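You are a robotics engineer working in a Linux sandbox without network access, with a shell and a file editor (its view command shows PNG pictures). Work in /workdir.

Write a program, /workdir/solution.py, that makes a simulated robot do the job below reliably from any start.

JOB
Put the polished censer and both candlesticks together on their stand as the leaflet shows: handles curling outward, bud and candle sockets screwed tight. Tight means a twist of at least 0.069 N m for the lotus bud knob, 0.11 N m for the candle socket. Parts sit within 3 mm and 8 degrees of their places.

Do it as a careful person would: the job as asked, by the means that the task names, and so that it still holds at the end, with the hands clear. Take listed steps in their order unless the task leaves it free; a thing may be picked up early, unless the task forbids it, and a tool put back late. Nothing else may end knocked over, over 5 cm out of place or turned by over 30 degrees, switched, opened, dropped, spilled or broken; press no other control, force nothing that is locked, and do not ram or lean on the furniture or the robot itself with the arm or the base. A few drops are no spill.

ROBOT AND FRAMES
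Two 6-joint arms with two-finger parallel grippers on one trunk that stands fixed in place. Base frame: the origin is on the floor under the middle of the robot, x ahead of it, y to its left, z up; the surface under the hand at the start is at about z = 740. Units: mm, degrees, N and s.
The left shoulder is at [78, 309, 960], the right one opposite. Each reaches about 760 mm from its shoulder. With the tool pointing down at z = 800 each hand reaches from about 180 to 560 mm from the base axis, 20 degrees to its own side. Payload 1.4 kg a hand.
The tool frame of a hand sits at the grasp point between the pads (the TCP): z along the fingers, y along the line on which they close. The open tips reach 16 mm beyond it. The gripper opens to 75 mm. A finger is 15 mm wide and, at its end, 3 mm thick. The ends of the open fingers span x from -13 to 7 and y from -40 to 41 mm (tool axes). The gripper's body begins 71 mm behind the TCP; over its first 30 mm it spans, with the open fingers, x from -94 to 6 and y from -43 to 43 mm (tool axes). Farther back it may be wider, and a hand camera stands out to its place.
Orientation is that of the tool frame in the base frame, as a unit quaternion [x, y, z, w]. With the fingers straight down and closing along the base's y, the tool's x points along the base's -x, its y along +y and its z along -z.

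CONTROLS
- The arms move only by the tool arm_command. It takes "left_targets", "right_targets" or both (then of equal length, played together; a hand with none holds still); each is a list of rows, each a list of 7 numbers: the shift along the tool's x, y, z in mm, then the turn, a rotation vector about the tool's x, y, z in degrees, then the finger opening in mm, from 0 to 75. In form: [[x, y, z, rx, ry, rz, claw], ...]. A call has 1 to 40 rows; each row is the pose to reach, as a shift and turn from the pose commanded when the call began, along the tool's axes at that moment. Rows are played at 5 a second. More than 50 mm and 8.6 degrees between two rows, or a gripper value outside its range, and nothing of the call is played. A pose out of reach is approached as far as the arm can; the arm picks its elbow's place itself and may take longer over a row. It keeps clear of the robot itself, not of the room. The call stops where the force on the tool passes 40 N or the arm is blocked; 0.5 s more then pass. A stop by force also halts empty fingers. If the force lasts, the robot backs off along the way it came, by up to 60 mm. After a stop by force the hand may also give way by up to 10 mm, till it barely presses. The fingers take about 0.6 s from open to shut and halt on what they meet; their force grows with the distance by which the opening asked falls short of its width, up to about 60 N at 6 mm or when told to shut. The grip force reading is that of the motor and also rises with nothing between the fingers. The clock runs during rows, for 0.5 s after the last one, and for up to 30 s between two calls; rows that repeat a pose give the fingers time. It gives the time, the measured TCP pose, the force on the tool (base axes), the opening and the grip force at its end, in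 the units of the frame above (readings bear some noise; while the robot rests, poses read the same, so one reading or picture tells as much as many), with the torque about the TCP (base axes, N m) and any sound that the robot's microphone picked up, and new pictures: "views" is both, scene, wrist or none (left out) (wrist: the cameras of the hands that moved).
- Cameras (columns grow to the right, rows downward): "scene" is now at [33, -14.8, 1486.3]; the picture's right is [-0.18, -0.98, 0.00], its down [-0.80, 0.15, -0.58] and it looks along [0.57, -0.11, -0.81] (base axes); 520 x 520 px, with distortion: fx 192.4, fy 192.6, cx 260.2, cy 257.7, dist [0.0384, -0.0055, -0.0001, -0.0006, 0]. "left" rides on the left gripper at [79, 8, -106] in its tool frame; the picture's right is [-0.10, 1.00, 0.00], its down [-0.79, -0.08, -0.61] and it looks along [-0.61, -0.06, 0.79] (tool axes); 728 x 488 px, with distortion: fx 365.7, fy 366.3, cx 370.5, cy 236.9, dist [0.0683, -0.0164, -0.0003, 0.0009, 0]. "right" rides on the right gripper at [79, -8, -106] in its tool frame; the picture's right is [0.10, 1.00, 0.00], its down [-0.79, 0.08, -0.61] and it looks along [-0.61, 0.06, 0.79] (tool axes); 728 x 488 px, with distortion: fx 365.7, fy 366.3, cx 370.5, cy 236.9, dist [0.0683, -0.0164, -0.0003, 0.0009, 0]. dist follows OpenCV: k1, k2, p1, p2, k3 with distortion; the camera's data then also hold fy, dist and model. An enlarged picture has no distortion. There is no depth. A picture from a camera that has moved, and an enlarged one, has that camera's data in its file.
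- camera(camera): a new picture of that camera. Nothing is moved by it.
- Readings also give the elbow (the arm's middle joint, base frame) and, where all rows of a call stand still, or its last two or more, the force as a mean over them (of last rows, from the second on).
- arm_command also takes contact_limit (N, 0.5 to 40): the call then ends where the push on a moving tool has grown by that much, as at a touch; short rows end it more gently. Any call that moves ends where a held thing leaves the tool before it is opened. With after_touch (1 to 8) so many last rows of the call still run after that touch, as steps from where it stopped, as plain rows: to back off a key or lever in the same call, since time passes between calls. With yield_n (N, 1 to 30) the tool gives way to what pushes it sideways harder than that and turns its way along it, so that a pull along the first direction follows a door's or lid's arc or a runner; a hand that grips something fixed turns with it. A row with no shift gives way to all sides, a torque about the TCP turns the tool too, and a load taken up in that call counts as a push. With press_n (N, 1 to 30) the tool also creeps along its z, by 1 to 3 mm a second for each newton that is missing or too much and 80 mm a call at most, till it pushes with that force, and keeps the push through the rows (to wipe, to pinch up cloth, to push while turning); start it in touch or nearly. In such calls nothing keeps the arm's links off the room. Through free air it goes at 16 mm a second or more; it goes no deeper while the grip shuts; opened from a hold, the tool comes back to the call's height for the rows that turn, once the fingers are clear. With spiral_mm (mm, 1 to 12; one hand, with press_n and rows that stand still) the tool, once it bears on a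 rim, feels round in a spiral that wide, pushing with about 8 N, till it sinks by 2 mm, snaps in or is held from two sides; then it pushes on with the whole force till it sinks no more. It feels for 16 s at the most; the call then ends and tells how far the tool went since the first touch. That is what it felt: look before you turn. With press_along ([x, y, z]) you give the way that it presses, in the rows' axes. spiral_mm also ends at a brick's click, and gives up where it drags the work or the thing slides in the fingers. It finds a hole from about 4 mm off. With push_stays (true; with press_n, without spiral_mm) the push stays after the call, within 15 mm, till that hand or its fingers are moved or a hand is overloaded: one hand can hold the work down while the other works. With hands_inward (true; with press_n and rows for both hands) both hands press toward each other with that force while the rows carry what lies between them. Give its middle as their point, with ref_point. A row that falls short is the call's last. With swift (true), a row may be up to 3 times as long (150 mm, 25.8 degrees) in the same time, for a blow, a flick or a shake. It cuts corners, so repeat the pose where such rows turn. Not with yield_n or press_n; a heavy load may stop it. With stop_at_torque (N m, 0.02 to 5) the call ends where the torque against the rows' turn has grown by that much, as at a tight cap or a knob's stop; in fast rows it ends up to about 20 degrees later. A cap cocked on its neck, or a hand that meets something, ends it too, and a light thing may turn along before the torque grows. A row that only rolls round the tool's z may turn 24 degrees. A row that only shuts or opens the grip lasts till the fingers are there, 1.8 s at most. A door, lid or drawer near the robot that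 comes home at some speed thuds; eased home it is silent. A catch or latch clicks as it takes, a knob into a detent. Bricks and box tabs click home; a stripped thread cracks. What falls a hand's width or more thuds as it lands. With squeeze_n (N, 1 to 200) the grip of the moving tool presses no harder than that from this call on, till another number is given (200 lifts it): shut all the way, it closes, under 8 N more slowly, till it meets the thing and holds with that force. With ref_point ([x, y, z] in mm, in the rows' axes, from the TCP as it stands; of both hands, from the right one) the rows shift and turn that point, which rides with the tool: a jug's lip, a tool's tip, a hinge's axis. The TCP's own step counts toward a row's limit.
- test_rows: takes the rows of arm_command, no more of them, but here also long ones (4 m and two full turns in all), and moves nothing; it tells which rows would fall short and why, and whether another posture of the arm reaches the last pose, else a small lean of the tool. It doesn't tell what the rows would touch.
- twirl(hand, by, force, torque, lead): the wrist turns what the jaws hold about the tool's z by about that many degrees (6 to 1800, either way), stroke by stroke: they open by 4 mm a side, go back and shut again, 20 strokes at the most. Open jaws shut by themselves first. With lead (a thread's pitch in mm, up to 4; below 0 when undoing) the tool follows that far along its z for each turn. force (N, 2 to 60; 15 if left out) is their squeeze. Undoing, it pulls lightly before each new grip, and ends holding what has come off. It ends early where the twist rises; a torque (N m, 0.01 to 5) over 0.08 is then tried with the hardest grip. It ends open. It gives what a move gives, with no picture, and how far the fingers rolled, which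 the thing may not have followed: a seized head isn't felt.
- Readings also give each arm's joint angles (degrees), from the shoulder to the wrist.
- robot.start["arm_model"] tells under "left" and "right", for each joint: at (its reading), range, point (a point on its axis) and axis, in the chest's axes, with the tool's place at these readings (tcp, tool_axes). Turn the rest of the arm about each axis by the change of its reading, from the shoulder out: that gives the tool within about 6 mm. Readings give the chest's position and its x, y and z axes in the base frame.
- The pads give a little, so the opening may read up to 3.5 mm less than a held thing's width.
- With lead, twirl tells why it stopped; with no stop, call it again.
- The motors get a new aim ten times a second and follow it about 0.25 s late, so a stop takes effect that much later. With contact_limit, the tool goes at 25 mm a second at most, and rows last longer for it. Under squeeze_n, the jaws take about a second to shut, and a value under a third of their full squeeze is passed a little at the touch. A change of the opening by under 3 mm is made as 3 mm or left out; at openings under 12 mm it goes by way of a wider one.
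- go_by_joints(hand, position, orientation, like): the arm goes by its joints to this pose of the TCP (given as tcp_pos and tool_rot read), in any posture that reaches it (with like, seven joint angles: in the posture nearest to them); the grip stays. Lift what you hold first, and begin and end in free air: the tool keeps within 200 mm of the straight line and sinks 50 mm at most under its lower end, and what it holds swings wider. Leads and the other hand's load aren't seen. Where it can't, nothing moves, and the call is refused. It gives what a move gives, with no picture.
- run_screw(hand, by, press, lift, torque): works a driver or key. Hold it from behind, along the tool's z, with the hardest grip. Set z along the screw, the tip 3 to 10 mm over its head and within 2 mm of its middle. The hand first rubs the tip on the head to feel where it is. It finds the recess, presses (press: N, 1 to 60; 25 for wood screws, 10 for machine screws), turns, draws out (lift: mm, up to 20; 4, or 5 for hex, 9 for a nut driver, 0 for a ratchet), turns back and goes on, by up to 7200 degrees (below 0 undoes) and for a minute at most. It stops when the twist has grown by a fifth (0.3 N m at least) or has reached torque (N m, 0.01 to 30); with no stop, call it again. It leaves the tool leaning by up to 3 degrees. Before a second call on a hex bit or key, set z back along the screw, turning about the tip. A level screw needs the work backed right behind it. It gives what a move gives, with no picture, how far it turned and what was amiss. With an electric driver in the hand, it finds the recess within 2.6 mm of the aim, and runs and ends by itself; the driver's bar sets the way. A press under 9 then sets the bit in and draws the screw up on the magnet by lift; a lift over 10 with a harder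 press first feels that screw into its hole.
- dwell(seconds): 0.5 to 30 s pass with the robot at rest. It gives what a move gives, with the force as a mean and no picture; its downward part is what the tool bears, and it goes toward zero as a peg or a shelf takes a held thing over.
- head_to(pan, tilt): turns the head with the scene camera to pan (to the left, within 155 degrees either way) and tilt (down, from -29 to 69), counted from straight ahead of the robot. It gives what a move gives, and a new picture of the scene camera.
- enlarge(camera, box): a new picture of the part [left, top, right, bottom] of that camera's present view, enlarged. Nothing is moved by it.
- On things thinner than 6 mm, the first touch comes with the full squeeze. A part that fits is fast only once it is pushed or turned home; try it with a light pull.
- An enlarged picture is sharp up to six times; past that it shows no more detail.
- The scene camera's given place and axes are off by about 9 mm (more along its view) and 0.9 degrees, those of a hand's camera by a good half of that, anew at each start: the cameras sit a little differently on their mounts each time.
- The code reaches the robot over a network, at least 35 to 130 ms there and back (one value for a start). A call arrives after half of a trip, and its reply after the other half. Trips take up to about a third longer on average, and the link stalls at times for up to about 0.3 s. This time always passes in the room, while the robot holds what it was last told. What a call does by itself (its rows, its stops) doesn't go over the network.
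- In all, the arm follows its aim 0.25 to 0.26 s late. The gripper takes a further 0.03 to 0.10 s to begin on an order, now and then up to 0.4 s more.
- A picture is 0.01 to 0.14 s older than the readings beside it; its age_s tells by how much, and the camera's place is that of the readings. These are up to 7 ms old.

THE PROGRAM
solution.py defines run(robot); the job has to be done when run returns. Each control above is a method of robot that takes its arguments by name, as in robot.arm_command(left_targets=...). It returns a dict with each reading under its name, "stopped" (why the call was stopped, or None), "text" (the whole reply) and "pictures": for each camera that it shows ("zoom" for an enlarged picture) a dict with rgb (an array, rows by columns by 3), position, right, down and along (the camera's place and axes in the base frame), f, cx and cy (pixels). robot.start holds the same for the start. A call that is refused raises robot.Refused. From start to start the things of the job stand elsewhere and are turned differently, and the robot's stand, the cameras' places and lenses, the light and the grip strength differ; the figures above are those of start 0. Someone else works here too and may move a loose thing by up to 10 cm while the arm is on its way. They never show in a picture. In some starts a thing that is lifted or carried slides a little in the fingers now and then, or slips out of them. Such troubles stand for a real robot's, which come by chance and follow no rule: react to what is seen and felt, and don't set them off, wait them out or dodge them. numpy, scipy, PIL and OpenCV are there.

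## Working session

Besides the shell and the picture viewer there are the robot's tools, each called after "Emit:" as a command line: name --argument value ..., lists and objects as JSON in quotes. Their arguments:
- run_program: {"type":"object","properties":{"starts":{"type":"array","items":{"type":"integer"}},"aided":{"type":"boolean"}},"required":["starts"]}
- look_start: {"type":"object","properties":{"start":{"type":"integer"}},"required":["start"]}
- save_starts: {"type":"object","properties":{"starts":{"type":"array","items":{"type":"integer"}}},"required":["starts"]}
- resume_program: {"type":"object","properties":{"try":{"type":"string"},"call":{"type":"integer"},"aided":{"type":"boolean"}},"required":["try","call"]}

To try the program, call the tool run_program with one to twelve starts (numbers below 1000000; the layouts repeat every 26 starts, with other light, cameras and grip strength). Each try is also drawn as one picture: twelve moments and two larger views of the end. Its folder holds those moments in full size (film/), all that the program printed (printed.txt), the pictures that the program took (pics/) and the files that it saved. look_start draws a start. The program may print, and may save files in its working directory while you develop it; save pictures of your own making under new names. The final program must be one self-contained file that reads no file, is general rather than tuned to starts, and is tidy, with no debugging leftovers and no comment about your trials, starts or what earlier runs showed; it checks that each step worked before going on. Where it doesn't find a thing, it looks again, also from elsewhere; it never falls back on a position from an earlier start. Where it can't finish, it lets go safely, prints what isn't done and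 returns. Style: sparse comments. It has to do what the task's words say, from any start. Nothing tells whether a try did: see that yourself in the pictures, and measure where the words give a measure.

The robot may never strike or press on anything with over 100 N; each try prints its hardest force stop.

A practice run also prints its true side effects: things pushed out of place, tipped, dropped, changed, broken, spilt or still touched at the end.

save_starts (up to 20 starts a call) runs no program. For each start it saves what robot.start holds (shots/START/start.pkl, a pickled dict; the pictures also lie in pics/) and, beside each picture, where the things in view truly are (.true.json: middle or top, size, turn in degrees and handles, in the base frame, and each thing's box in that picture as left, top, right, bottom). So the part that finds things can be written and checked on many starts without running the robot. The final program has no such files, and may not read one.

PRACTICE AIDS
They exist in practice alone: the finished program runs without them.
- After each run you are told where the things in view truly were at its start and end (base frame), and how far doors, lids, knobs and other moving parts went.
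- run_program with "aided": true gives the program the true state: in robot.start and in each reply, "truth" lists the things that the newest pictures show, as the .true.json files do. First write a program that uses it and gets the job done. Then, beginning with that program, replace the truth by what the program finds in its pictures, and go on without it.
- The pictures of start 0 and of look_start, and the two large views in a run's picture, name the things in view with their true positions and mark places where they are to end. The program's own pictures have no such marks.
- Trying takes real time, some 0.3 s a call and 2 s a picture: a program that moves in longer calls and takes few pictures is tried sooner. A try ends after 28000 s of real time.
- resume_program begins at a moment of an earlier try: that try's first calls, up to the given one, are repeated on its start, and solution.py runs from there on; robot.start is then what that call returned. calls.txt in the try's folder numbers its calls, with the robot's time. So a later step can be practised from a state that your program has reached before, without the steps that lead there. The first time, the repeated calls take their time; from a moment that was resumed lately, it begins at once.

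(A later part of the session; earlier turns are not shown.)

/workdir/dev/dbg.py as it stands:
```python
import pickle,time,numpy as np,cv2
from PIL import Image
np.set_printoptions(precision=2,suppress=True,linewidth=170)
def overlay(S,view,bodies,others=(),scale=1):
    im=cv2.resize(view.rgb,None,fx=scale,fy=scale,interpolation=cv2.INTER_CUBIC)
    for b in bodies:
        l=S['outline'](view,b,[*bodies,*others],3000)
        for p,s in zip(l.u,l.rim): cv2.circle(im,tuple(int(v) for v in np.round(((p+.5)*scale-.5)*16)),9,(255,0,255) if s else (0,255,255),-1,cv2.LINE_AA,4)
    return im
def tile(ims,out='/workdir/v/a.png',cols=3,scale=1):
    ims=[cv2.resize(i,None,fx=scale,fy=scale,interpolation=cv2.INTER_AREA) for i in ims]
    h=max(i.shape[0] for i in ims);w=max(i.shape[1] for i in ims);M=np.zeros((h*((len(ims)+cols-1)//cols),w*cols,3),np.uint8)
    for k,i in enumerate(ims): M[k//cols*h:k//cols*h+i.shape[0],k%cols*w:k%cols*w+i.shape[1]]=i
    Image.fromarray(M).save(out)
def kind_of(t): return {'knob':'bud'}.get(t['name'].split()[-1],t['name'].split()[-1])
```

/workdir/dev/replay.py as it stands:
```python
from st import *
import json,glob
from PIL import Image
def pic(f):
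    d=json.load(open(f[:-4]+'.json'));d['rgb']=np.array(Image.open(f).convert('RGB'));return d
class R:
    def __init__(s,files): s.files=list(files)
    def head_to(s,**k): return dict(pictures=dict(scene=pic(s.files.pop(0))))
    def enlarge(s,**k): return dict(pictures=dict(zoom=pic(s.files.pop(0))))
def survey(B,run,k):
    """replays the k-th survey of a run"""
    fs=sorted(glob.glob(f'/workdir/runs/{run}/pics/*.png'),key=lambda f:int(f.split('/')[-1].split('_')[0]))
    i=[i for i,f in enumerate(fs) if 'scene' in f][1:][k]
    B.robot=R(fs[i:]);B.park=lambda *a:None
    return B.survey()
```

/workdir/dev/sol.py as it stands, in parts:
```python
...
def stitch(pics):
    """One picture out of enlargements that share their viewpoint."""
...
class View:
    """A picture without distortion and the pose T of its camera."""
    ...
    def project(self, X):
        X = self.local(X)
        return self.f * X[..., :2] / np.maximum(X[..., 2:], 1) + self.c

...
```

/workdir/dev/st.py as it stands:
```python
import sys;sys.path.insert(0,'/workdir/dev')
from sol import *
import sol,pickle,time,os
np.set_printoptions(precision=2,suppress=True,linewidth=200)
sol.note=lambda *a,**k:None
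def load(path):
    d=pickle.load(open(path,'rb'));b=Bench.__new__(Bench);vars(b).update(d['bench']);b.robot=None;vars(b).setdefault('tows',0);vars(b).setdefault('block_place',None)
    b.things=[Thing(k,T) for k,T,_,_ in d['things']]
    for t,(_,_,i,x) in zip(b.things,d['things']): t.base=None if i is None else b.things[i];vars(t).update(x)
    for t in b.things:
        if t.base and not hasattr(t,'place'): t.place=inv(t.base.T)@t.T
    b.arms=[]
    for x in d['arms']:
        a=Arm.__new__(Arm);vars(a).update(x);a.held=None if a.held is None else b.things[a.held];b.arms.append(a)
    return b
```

Emit:
run_program --starts '[53,54,55,56]'

```text
start 53: the program ran to its end; ended at 1585 s after 933 calls; force stops 0; side effects: none; picture: runs/071_start53/film.png
truly, at the start (base frame, mm): altar stand middle [442.0, 82.0, 752.0], turned -89.0 degrees; censer plinth middle [330.0, 86.0, 751.0], turned 14.0 degrees; censer bowl middle [598.0, -42.0, 774.0], turned 132.0 degrees; censer lid middle [346.0, -145.0, 758.0], turned -21.0 degrees; censer handle middle [522.0, 394.0, 779.0], turned -20.0 degrees; candlestick foot middle [367.0, 298.0, 794.0], turned 90.0 degrees; candlestick stem middle [351.0, 428.0, 767.0], turned 118.0 degrees; wax dish middle [308.0, 181.0, 746.0], turned 47.0 degrees; censer handle middle [503.0, 341.0, 779.0], turned -20.0 degrees; candlestick foot middle [453.0, -202.0, 794.0], turned 131.0 degrees; candlestick stem middle [563.0, -366.0, 767.0], turned 150.0 degrees; wax dish middle [367.0, -392.0, 746.0], turned 54.0 degrees; lotus bud knob middle [641.0, 85.0, 750.0], turned 169.0 degrees; candle socket middle [463.0, 548.0, 751.0], turned 160.0 degrees; handle block middle [503.0, 371.0, 751.0],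 turned -110.0 degrees
truly, at the end (base frame, mm): altar stand middle [442.0, 82.0, 752.0], turned -89.0 degrees; censer plinth middle [442.0, 82.0, 769.0], turned 90.0 degrees; censer bowl middle [441.0, 82.0, 807.0], turned 90.0 degrees; censer lid middle [441.0, 81.0, 854.0], turned 162.0 degrees; censer handle middle [441.0, 135.0, 843.0], turned 90.0 degrees; candlestick foot middle [439.0, 198.0, 812.0], turned -137.0 degrees; candlestick stem middle [438.0, 198.0, 819.0], turned -125.0 degrees; wax dish middle [438.0, 198.0, 853.0], turned -151.0 degrees; censer handle middle [441.0, 28.0, 843.0], turned -89.0 degrees; candlestick foot middle [443.0, -33.0, 812.0], turned -141.0 degrees; candlestick stem middle [443.0, -32.0, 819.0], turned -105.0 degrees; wax dish middle [443.0, -32.0, 853.0], turned 158.0 degrees; lotus bud knob middle [441.0, 81.0, 879.0], turned -64.0 degrees; candle socket middle [439.0, 198.0, 872.0], turned -19.0 degrees; candle socket middle [443.0, -33.0, 872.0], turned -21.0 degrees; handle block middle [504.0, 371.0, 751.0], turned -110.0 degrees
the bud is tight at 0.17 N m
the socket is tight at 0.23 N m
the socket is not where it was
the socket does not come tight
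the socket is tight at 0.21 N m
The set is assembled.

start 54: the program ran to its end; ended at 1893 s after 1126 calls; force stops 1, the hardest at 40 N; side effects: none; picture: runs/071_start54/film.png
truly, at the start (base frame, mm): altar stand middle [455.0, 53.0, 752.0], turned -92.0 degrees; censer plinth middle [634.0, 31.0, 751.0], turned 29.0 degrees; censer bowl middle [425.0, -389.0, 774.0], turned 23.0 degrees; censer lid middle [412.0, 294.0, 758.0], turned -147.0 degrees; censer handle middle [590.0, 456.0, 779.0], turned 5.0 degrees; candlestick foot middle [352.0, 121.0, 794.0], turned -12.0 degrees; candlestick stem middle [669.0, 198.0, 767.0], turned -11.0 degrees; wax dish middle [437.0, 519.0, 746.0], turned 70.0 degrees; censer handle middle [595.0, 400.0, 779.0], turned 5.0 degrees; candlestick foot middle [544.0, -200.0, 794.0], turned 70.0 degrees; candlestick stem middle [386.0, -206.0, 767.0], turned 11.0 degrees; wax dish middle [571.0, -74.0, 746.0], turned -116.0 degrees; lotus bud knob middle [353.0, -70.0, 750.0], turned 134.0 degrees; candle socket middle [584.0, 282.0, 751.0], turned 116.0 degrees; candle socket middle [670.0, -216.0, 751.0], turned -102.0 degrees; handle block middle [583.0, 427.0, 751.0], turned -85.0 degrees
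truly, at the end (base frame, mm): altar stand middle [455.0, 53.0, 752.0], turned -93.0 degrees; censer plinth middle [455.0, 53.0, 769.0], turned 87.0 degrees; censer bowl middle [455.0, 53.0, 807.0], turned 85.0 degrees; censer lid middle [455.0, 54.0, 854.0], turned 149.0 degrees; censer handle middle [459.0, 107.0, 843.0], turned 85.0 degrees; candlestick foot middle [459.0, 169.0, 812.0], turned 51.0 degrees; candlestick stem middle [459.0, 169.0, 819.0], turned 53.0 degrees; wax dish middle [459.0, 169.0, 853.0], turned 76.0 degrees; censer handle middle [450.0, 0.0, 843.0], turned -93.0 degrees; candlestick foot middle [449.0, -61.0, 812.0], turned -116.0 degrees; candlestick stem middle [448.0, -61.0, 819.0], turned -176.0 degrees; wax dish middle [449.0, -62.0, 853.0], turned 62.0 degrees; lotus bud knob middle [455.0, 54.0, 879.0], turned -33.0 degrees; candle socket middle [449.0, -61.0, 872.0], turned -172.0 degrees; candle socket middle [459.0, 169.0, 872.0], turned 152.0 degrees
the right arm stopped in row 8 (right hand): the force on the tool passed its limit at 40 N (the readings are from after the stop); the commanded pose is now the measured one
the bud is tight at 0.12 N m
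no handle is within reach
no handle is within reach
the socket does not come tight
the socket is tight at 0.19 N m
the right arm stopped in row 5 (right hand): the held thing left the tool; the commanded pose is now the measured one
the socket is not where it was
the socket is tight at 0.18 N m
The set is assembled.

start 55: the program ran to its end; ended at 1554 s after 939 calls; force stops 0; side effects: none; picture: runs/071_start55/film.png
truly, at the start (base frame, mm): altar stand middle [561.0, -100.0, 752.0], turned 74.0 degrees; censer plinth middle [345.0, 109.0, 751.0], turned 115.0 degrees; censer bowl middle [659.0, -369.0, 774.0], turned 176.0 degrees; censer lid middle [368.0, -63.0, 758.0], turned -82.0 degrees; censer handle middle [491.0, 291.0, 779.0], turned 10.0 degrees; candlestick foot middle [566.0, 393.0, 794.0], turned 125.0 degrees; candlestick stem middle [369.0, 343.0, 767.0], turned -165.0 degrees; wax dish middle [666.0, 244.0, 746.0], turned 3.0 degrees; censer handle middle [501.0, 236.0, 779.0], turned 10.0 degrees; candlestick foot middle [614.0, -498.0, 794.0], turned -105.0 degrees; candlestick stem middle [335.0, -199.0, 767.0], turned -158.0 degrees; wax dish middle [440.0, -352.0, 746.0], turned -78.0 degrees; lotus bud knob middle [431.0, -134.0, 750.0], turned -27.0 degrees; candle socket middle [485.0, 155.0, 751.0], turned 1.0 degrees; candle socket middle [428.0, -272.0, 751.0], turned 171.0 degrees; handle block middle [487.0, 262.0, 751.0], turned -80.0 degrees
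truly, at the end (base frame, mm): altar stand middle [375.0, 156.0, 752.0], turned 96.0 degrees; censer plinth middle [376.0, 156.0, 769.0], turned 95.0 degrees; censer bowl middle [376.0, 156.0, 807.0], turned -86.0 degrees; censer lid middle [376.0, 158.0, 854.0], turned 95.0 degrees; censer handle middle [380.0, 103.0, 843.0], turned -86.0 degrees; candlestick foot middle [386.0, 41.0, 812.0], turned -171.0 degrees; wax dish middle [363.0, 272.0, 853.0], turned 51.0 degrees; censer handle middle [372.0, 210.0, 843.0], turned 95.0 degrees; candlestick foot middle [364.0, 271.0, 812.0], turned 19.0 degrees; candlestick stem middle [364.0, 272.0, 819.0], turned -19.0 degrees; wax dish middle [386.0, 42.0, 853.0], turned 46.0 degrees; lotus bud knob middle [376.0, 158.0, 879.0], turned 24.0 degrees; candle socket middle [364.0, 271.0, 872.0], turned 86.0 degrees; candle socket middle [386.0, 41.0, 872.0], turned -85.0 degrees
the bud is tight at 0.18 N m
the socket is tight at 0.21 N m
the socket is tight at 0.23 N m
The set is assembled.

start 56: the program ran to its end; ended at 1534 s after 930 calls; force stops 0; side effects: none; picture: runs/071_start56/film.png
truly, at the start (base frame, mm): altar stand middle [409.0, -18.0, 752.0], turned -85.0 degrees; censer plinth middle [554.0, 59.0, 751.0], turned 103.0 degrees; censer bowl middle [372.0, -338.0, 774.0], turned -150.0 degrees; censer lid middle [288.0, -206.0, 758.0], turned 157.0 degrees; censer handle middle [458.0, 314.0, 779.0], turned -9.0 degrees; candlestick foot middle [294.0, 109.0, 794.0], turned -144.0 degrees; candlestick stem middle [348.0, 268.0, 767.0], turned 9.0 degrees; wax dish middle [321.0, 438.0, 746.0], turned -137.0 degrees; censer handle middle [449.0, 258.0, 779.0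], turned -9.0 degrees; candlestick foot middle [597.0, -324.0, 794.0], turned -175.0 degrees; candlestick stem middle [326.0, -486.0, 767.0], turned 161.0 degrees; wax dish middle [580.0, -154.0, 746.0], turned -119.0 degrees; lotus bud knob middle [373.0, -209.0, 750.0], turned 148.0 degrees; candle socket middle [331.0, 206.0, 751.0], turned -51.0 degrees; candle socket middle [492.0, -338.0, 751.0], turned -161.0 degrees; handle block middle [444.0, 287.0, 751.0], turned -99.0 degrees
truly, at the end (base frame, mm): altar stand middle [409.0, -18.0, 752.0], turned -85.0 degrees; censer plinth middle [409.0, -18.0, 769.0], turned 94.0 degrees; censer bowl middle [408.0, -18.0, 807.0], turned -87.0 degrees; censer lid middle [408.0, -17.0, 854.0], turned -39.0 degrees; censer handle middle [405.0, 36.0, 843.0], turned 94.0 degrees; candlestick foot middle [418.0, -132.0, 812.0], turned -127.0 degrees; candlestick stem middle [398.0, 97.0, 819.0], turned 67.0 degrees; wax dish middle [398.0, 97.0, 853.0], turned -107.0 degrees; censer handle middle [411.0, -71.0, 843.0], turned -86.0 degrees; candlestick foot middle [399.0, 97.0, 812.0], turned -88.0 degrees; candlestick stem middle [418.0, -132.0, 819.0], turned -93.0 degrees; wax dish middle [418.0, -132.0, 853.0], turned -42.0 degrees; lotus bud knob middle [408.0, -17.0, 879.0], turned 16.0 degrees; candle socket middle [418.0, -132.0, 872.0], turned -117.0 degrees; candle socket middle [399.0, 97.0, 872.0], turned -135.0 degrees; handle block middle [442.0, 287.0, 751.0], turned -100.0 degrees
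the bud is tight at 0.19 N m
the socket is tight at 0.21 N m
the socket is tight at 0.25 N m
The set is assembled.
```

```bash
cd /workdir; grep -n -i -B6 -A4 "stop\|force" runs/071_start54/calls.txt | cut -c1-200 | head -60; cd dev; OPENBLAS_NUM_THREADS=1 python - <<'E'
from replay import *
from dbg import tile
ims=[]
for r,c in (('070_start100',(317,-106)),('070_start52',(365,163)),('071_start55',(375,156))):
    fs=sorted(glob.glob(f'/workdir/runs/{r}/pics/*.png'),key=lambda f:int(f.split('/')[-1].split('_')[0]))
    v=View(stitch([pic(f) for f in fs[-8:]]));u=v.project(np.array([[*c,810.]]))[0].astype(int);h=int(v.f*.3)
    ims.append(cv2.resize(v.rgb[max(u[1]-h//2,0):u[1]+h//2,max(u[0]-h,0):u[0]+h],(760,380),interpolation=cv2.INTER_CUBIC))
tile(ims,'/tmp/m.png',2)
E
```

```text
(no output)
```

View /tmp/m.png

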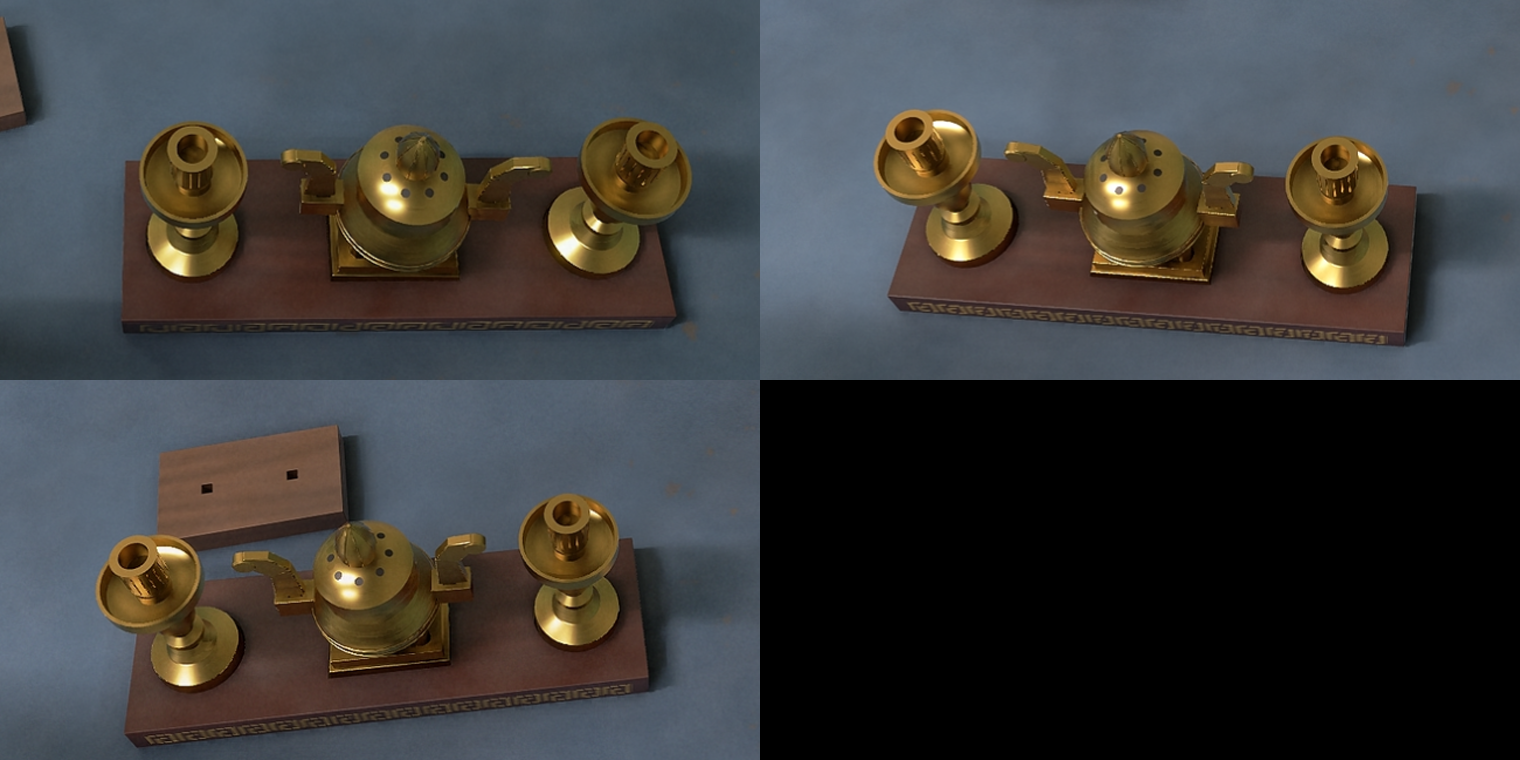

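```bash
cd /workdir && grep -n head_to runs/071_start54/calls.txt; ls runs/071_start54/pics | grep png | sort -n | awk -F_ '{printf "%s%s ",$1,substr($2,1,1)}' | head -c 1500
```

```text
7:7 10.8 s head_to
278:278 467.0 s head_to
370:370 632.4 s head_to
381:381 638.0 s head_to
883:883 1457.6 s head_to
932:932 1530.3 s head_to
950:950 1554.5 s head_to
1118:1118 1891.7 s head_to
000l 000r 000s 008s 009z 010z 011z 012z 013z 014z 015z 016z 020z 021l 025l 028l 032l 039z 040r 043r 047r 050r 057l 061l 065l 069l 073l 075l 082l 091l 099l 105r 108r 112r 116r 120r 122r 133r 135r 143r 149l 151l 156l 159l 163l 165l 167l 169l 177l 183r 185r 190r 193r 197r 200r 209r 211r 214r 217r 221r 223r 234r 237r 318s 319z 320z 321z 322z 323z 324z 325z 326z 329l 331l 334l 368l 371l 373l 377l 380l 384l 387r 388z 391r 392z 394z 398z 400z 408l 415s 416z 417z 418z 419z 420z 421z 422z 423z 426s 427z 428z 429z 430z 431z 432z 433z 434z 437l 441l 444l 447l 450l 453r 454z 458r 459z 461z 466z 470z 477l 482l 485l 488l 491l 494l 497r 498z 501r 502z 504z 511z 513z 520l 525r 527r 533r 536r 540r 542r 554r 556r 563r 569l 571l 576l 579l 582l 584l 588l 596l 604l 609r 611r 620r 623r 626r 628r 633r 639r 646r 651l 655l 658l 661l 664l 666l 674l 680l 687l 692r 696r 700r 703r 707r 709r 714r 722r 729r 734l 736l 741l 744l 748l 750l 753l 760l 763l 765l 768l 771l 774l 785l 788l 792l 795l 798l 808l 810l 814l 817l 820l 822l 824l 831l 943s 944z 945z 946z 947z 948z 949z 950z 951z 954r 956r 959r 970r 973r 975r 981r 992s 993z 994z 995z 996z 997z 998z 999z 1000z 1003r 1005r 1010s 1011z 1012z 1013z 1014z 1015z 1016z 1017z 1018z 1021r 1024r 1026r 1028r 1031r 1034r 1043r 1045r 1047r 1050r 1053r 1067l 1071l 1074l 1077l 1080l 1082l 1085l 1091l 1178l 1181s 1182z 1183z 1184z 1185z 1186z 1187z 1188z 1189z 
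```

Emit:
run_program --starts '[57,58]'

```text
start 57: the program ran to its end; ended at 1719 s after 1004 calls; force stops 0; side effects: none; picture: runs/072_start57/film.png
truly, at the start (base frame, mm): altar stand middle [611.0, -115.0, 752.0], turned 85.0 degrees; censer plinth middle [455.0, -136.0, 751.0], turned -114.0 degrees; censer bowl middle [604.0, -413.0, 774.0], turned -154.0 degrees; censer lid middle [371.0, -14.0, 758.0], turned 136.0 degrees; censer handle middle [596.0, 317.0, 779.0], turned -10.0 degrees; candlestick foot middle [376.0, 110.0, 794.0], turned 91.0 degrees; candlestick stem middle [531.0, 179.0, 767.0], turned 45.0 degrees; wax dish middle [413.0, 274.0, 746.0], turned -4.0 degrees; censer handle middle [586.0, 262.0, 779.0], turned -10.0 degrees; candlestick foot middle [339.0, -204.0, 794.0], turned -109.0 degrees; candlestick stem middle [703.0, -309.0, 767.0], turned -149.0 degrees; wax dish middle [390.0, -423.0, 746.0], turned 76.0 degrees; lotus bud knob middle [460.0, 37.0, 750.0], turned 178.0 degrees; candle socket middle [571.0, 124.0, 751.0], turned 171.0 degrees; candle socket middle [549.0, -521.0, 751.0], turned -30.0 degrees; handle block middle [581.0, 292.0, 751.0], turned -100.0 degrees
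truly, at the end (base frame, mm): altar stand middle [365.0, 152.0, 752.0], turned 84.0 degrees; censer plinth middle [365.0, 153.0, 769.0], turned -96.0 degrees; censer bowl middle [365.0, 154.0, 807.0], turned -96.0 degrees; censer lid middle [365.0, 154.0, 854.0], turned -60.0 degrees; censer handle middle [370.0, 207.0, 843.0], turned 82.0 degrees; candlestick foot middle [352.0, 38.0, 812.0], turned -176.0 degrees; candlestick stem middle [352.0, 38.0, 819.0], turned 97.0 degrees; wax dish middle [352.0, 38.0, 853.0], turned 30.0 degrees; censer handle middle [359.0, 101.0, 843.0], turned -97.0 degrees; candlestick foot middle [377.0, 268.0, 812.0], turned 10.0 degrees; candlestick stem middle [377.0, 268.0, 819.0], turned -13.0 degrees; wax dish middle [377.0, 268.0, 853.0], turned -110.0 degrees; lotus bud knob middle [365.0, 154.0, 879.0], turned 163.0 degrees; candle socket middle [377.0, 268.0, 872.0], turned 21.0 degrees; candle socket middle [352.0, 38.0, 872.0], turned 43.0 degrees
the bud is tight at 0.20 N m
the socket is tight at 0.28 N m
the socket is tight at 0.27 N m
The set is assembled.

start 58: the program ran to its end; ended at 1651 s after 979 calls; force stops 0; side effects: none; picture: runs/072_start58/film.png
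truly, at the start (base frame, mm): altar stand middle [434.0, 163.0, 752.0], turned -90.0 degrees; censer plinth middle [490.0, 428.0, 751.0], turned -29.0 degrees; censer bowl middle [601.0, 164.0, 774.0], turned -172.0 degrees; censer lid middle [301.0, 122.0, 758.0], turned 79.0 degrees; censer handle middle [616.0, 551.0, 779.0], turned 19.0 degrees; candlestick foot middle [349.0, 425.0, 794.0], turned 124.0 degrees; candlestick stem middle [346.0, 271.0, 767.0], turned 120.0 degrees; wax dish middle [474.0, 545.0, 746.0], turned -34.0 degrees; candlestick foot middle [553.0, -227.0, 794.0], turned 110.0 degrees; candlestick stem middle [635.0, -13.0, 767.0], turned 170.0 degrees; wax dish middle [374.0, -130.0, 746.0], turned -154.0 degrees; lotus bud knob middle [291.0, 207.0, 750.0], turned 120.0 degrees; candle socket middle [377.0, 516.0, 751.0], turned 71.0 degrees; candle socket middle [458.0, -86.0, 751.0], turned -154.0 degrees
truly, at the end (base frame, mm): altar stand middle [434.0, 163.0, 752.0], turned -90.0 degrees; censer plinth middle [434.0, 163.0, 769.0], turned -91.0 degrees; censer bowl middle [434.0, 163.0, 807.0], turned -91.0 degrees; censer lid middle [435.0, 164.0, 854.0], turned -110.0 degrees; censer handle middle [434.0, 217.0, 843.0], turned 90.0 degrees; candlestick foot middle [434.0, 49.0, 812.0], turned 126.0 degrees; candlestick stem middle [434.0, 48.0, 819.0], turned 162.0 degrees; wax dish middle [434.0, 48.0, 853.0], turned -33.0 degrees; censer handle middle [434.0, 109.0, 843.0], turned -89.0 degrees; candlestick foot middle [433.0, 279.0, 812.0], turned -123.0 degrees; candlestick stem middle [434.0, 278.0, 819.0], turned -92.0 degrees; wax dish middle [433.0, 278.0, 853.0], turned -28.0 degrees; lotus bud knob middle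 [435.0, 164.0, 879.0], turned -53.0 degrees; candle socket middle [434.0, 49.0, 872.0], turned 88.0 degrees; candle socket middle [433.0, 279.0, 872.0], turned -7.0 degrees
the bud is tight at 0.23 N m
the socket is tight at 0.27 N m
the socket is tight at 0.27 N m
The set is assembled.
```

```bash
cd /workdir && cmp solution.py dev/final_v3.py && echo "solution.py == v3"; sed -n 268,279p runs/071_start54/calls.txt; ls runs | tail -4
```

```text
solution.py == v3
268 449.0 s arm_command
269 450.2 s arm_command
270 452.4 s arm_command
271 453.2 s go_by_joints
272 454.0 s go_by_joints
273 455.0 s arm_command
274 456.4 s arm_command
275 458.4 s arm_command
276 465.1 s arm_command
277 465.9 s go_by_joints
278 467.0 s head_to
279 467.1 s enlarge
071_start55
071_start56
072_start57
072_start58
```

Emit:
run_program --starts '[59]'

```text
start 59: the program ran to its end; ended at 823 s after 603 calls; force stops 0; side effects: none; picture: runs/073_start59/film.png
truly, at the start (base frame, mm): altar stand middle [458.0, -95.0, 752.0], turned -135.0 degrees; censer plinth middle [394.0, -9.0, 751.0], turned 130.0 degrees; censer bowl middle [333.0, -380.0, 774.0], turned -179.0 degrees; censer lid middle [497.0, -232.0, 758.0], turned 121.0 degrees; censer handle middle [802.0, 107.0, 779.0], turned -49.0 degrees; candlestick foot middle [585.0, 106.0, 794.0], turned 178.0 degrees; candlestick stem middle [704.0, 284.0, 767.0], turned -14.0 degrees; wax dish middle [669.0, 156.0, 746.0], turned -146.0 degrees; censer handle middle [759.0, 70.0, 779.0], turned -49.0 degrees; candlestick foot middle [230.0, -472.0, 794.0], turned 65.0 degrees; candlestick stem middle [309.0, -50.0, 767.0], turned -35.0 degrees; wax dish middle [637.0, -144.0, 746.0], turned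 -66.0 degrees; lotus bud knob middle [481.0, 118.0, 750.0], turned -84.0 degrees; candle socket middle [751.0, -54.0, 751.0], turned -129.0 degrees; candle socket middle [293.0, -138.0, 751.0], turned -161.0 degrees; censer leaflet middle [640.0, -380.0, 873.0], turned -135.0 degrees
truly, at the end (base frame, mm): altar stand middle [383.0, -128.0, 752.0], turned -155.0 degrees; censer plinth middle [383.0, -128.0, 769.0], turned 25.0 degrees; censer bowl middle [383.0, -128.0, 807.0], turned -157.0 degrees; censer lid middle [383.0, -127.0, 854.0], turned -91.0 degrees; censer handle middle [802.0, 107.0, 779.0], turned -49.0 degrees; candlestick foot middle [585.0, 106.0, 794.0], turned 178.0 degrees; candlestick stem middle [704.0, 284.0, 767.0], turned -14.0 degrees; wax dish middle [669.0, 156.0, 746.0], turned -146.0 degrees; censer handle middle [759.0, 70.0, 779.0], turned -49.0 degrees; candlestick foot middle [230.0, -472.0, 794.0], turned 65.0 degrees; candlestick stem middle [309.0, -50.0, 767.0], turned -35.0 degrees; wax dish middle [637.0, -144.0, 746.0], turned -66.0 degrees; lotus bud knob middle [383.0, -127.0, 879.0], turned -80.0 degrees; candle socket middle [751.0, -54.0, 751.0], turned -129.0 degrees; candle socket middle [451.0, -319.0, 755.0], turned 166.0 degrees
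the bud is tight at 0.17 N m
no handle is within reach
no handle is within reach
no handle is within reach
no handle is within reach
no handle is within reach
no handle is within reach
no handle is within reach
no handle is within reach
no handle is within reach
no handle is within reach
no handle is within reach
no handle is within reach
Not in place: handle, foot, stem, dish, socket
```

View /workdir/runs/073_start59/film.png

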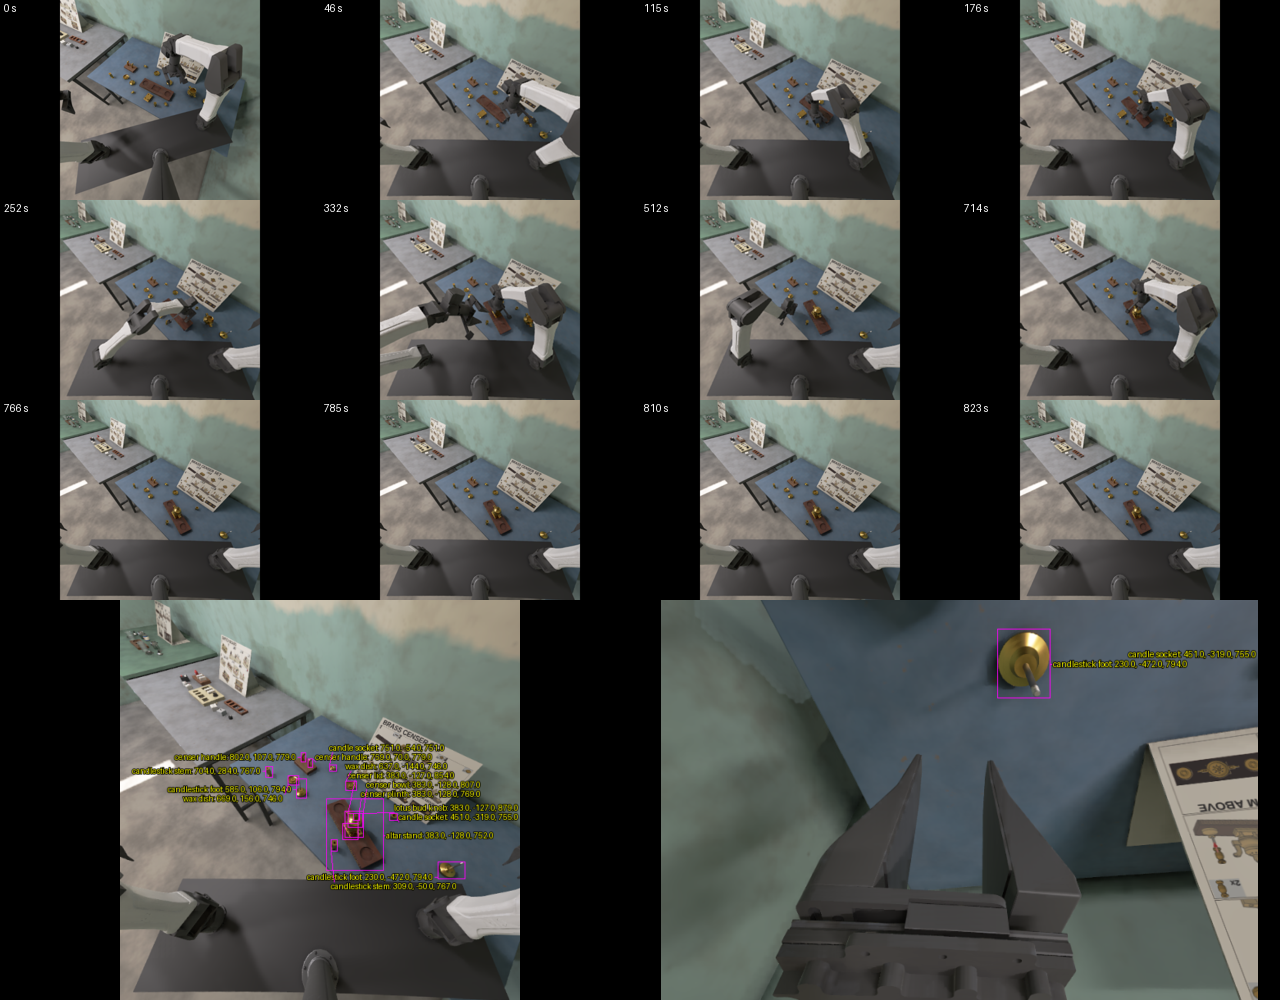

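```bash
cd /workdir; cmp solution.py runs/073_start59/solution.py && cmp solution.py runs/070_start100/solution.py && echo "same file in all ten tries"; sed -n 1,16p solution.py; echo ---; grep -n -i -E "open\(|pickle|truth|note\(|imwrite|\.save\(|/workdir|start [0-9]|layout|debug|todo" solution.py; echo "--- comments:"; grep -n -E "^\s*# [A-Z]" solution.py | cut -c1-150
```

```text
same file in all ten tries
"""Assembles the brass censer set on its stand in the leaflet's order.

The scene camera maps the table; outlines of the known parts are fitted to the hand cameras' pictures,
which calibrates the arms and guides each part to its seat. Units: mm, degrees.
"""
from collections import Counter, namedtuple
from contextlib import suppress
from copy import copy
from functools import cache
from itertools import product

import cv2
import numpy as np
from scipy.linalg import block_diag
from scipy.optimize import linear_sum_assignment
from scipy.spatial.transform import Rotation
---
--- comments:
245:# A finger's sections from its root to its tip: z, back x, front x, inner y, outer y.
306:# The leaflet's steps: a part, what it goes on, its places there and how deep it sinks into them.
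716:# Joints: azimuth, shoulder, elbow, wrist pitch, wrist yaw, roll.
719:# Friction as degrees of lag: without load, and for each N m that the joint bears.
781:        # Offsets of the joints, of the arm's root and, for the present posture only, of the tool.
977:# Balls that cover the hand with its fingers open: x, y, z, radius.
981:# The robot's base plate overhangs the table.
983:# How far a seated part may shift and turn, and the share of its offset by which it is drawn back to its seat.
1087:        # A foot may slide down by the length of its rod.
1390:    # A handle that is held by its tapering edges may move along them.
1401:# For each part: how low the fingertips reach on it, and its width for each heading of the hand.
1431:        # The fingertips must not reach past the side on which the part may be lying.
1470:    # The robot's base plate may come between the hand's camera and the part.
1579:    # The curl of an upright handle keeps the fingers from coming down on its edges.
1661:    # A stand that lies aslant hides what it lies on.
1760:# The least turn that takes each thread home; in N m, its tight twist and the most that the arm's friction adds.
1762:# Where to try next for a seat, along the direction that the hand's camera sees worst.
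1893:        # A hand's camera sees a handle between its fingers only edge-on, and judges any part's distance poorly.
1899:        # The bowl tips if one of its ears is pressed.
1910:                # A peg that jams aslant rights itself when it is let go.
2034:# A picture or a plan that makes no sense is a setback like any other.
2069:    # A part that is about to be shut in is worth a tight grasp.
```

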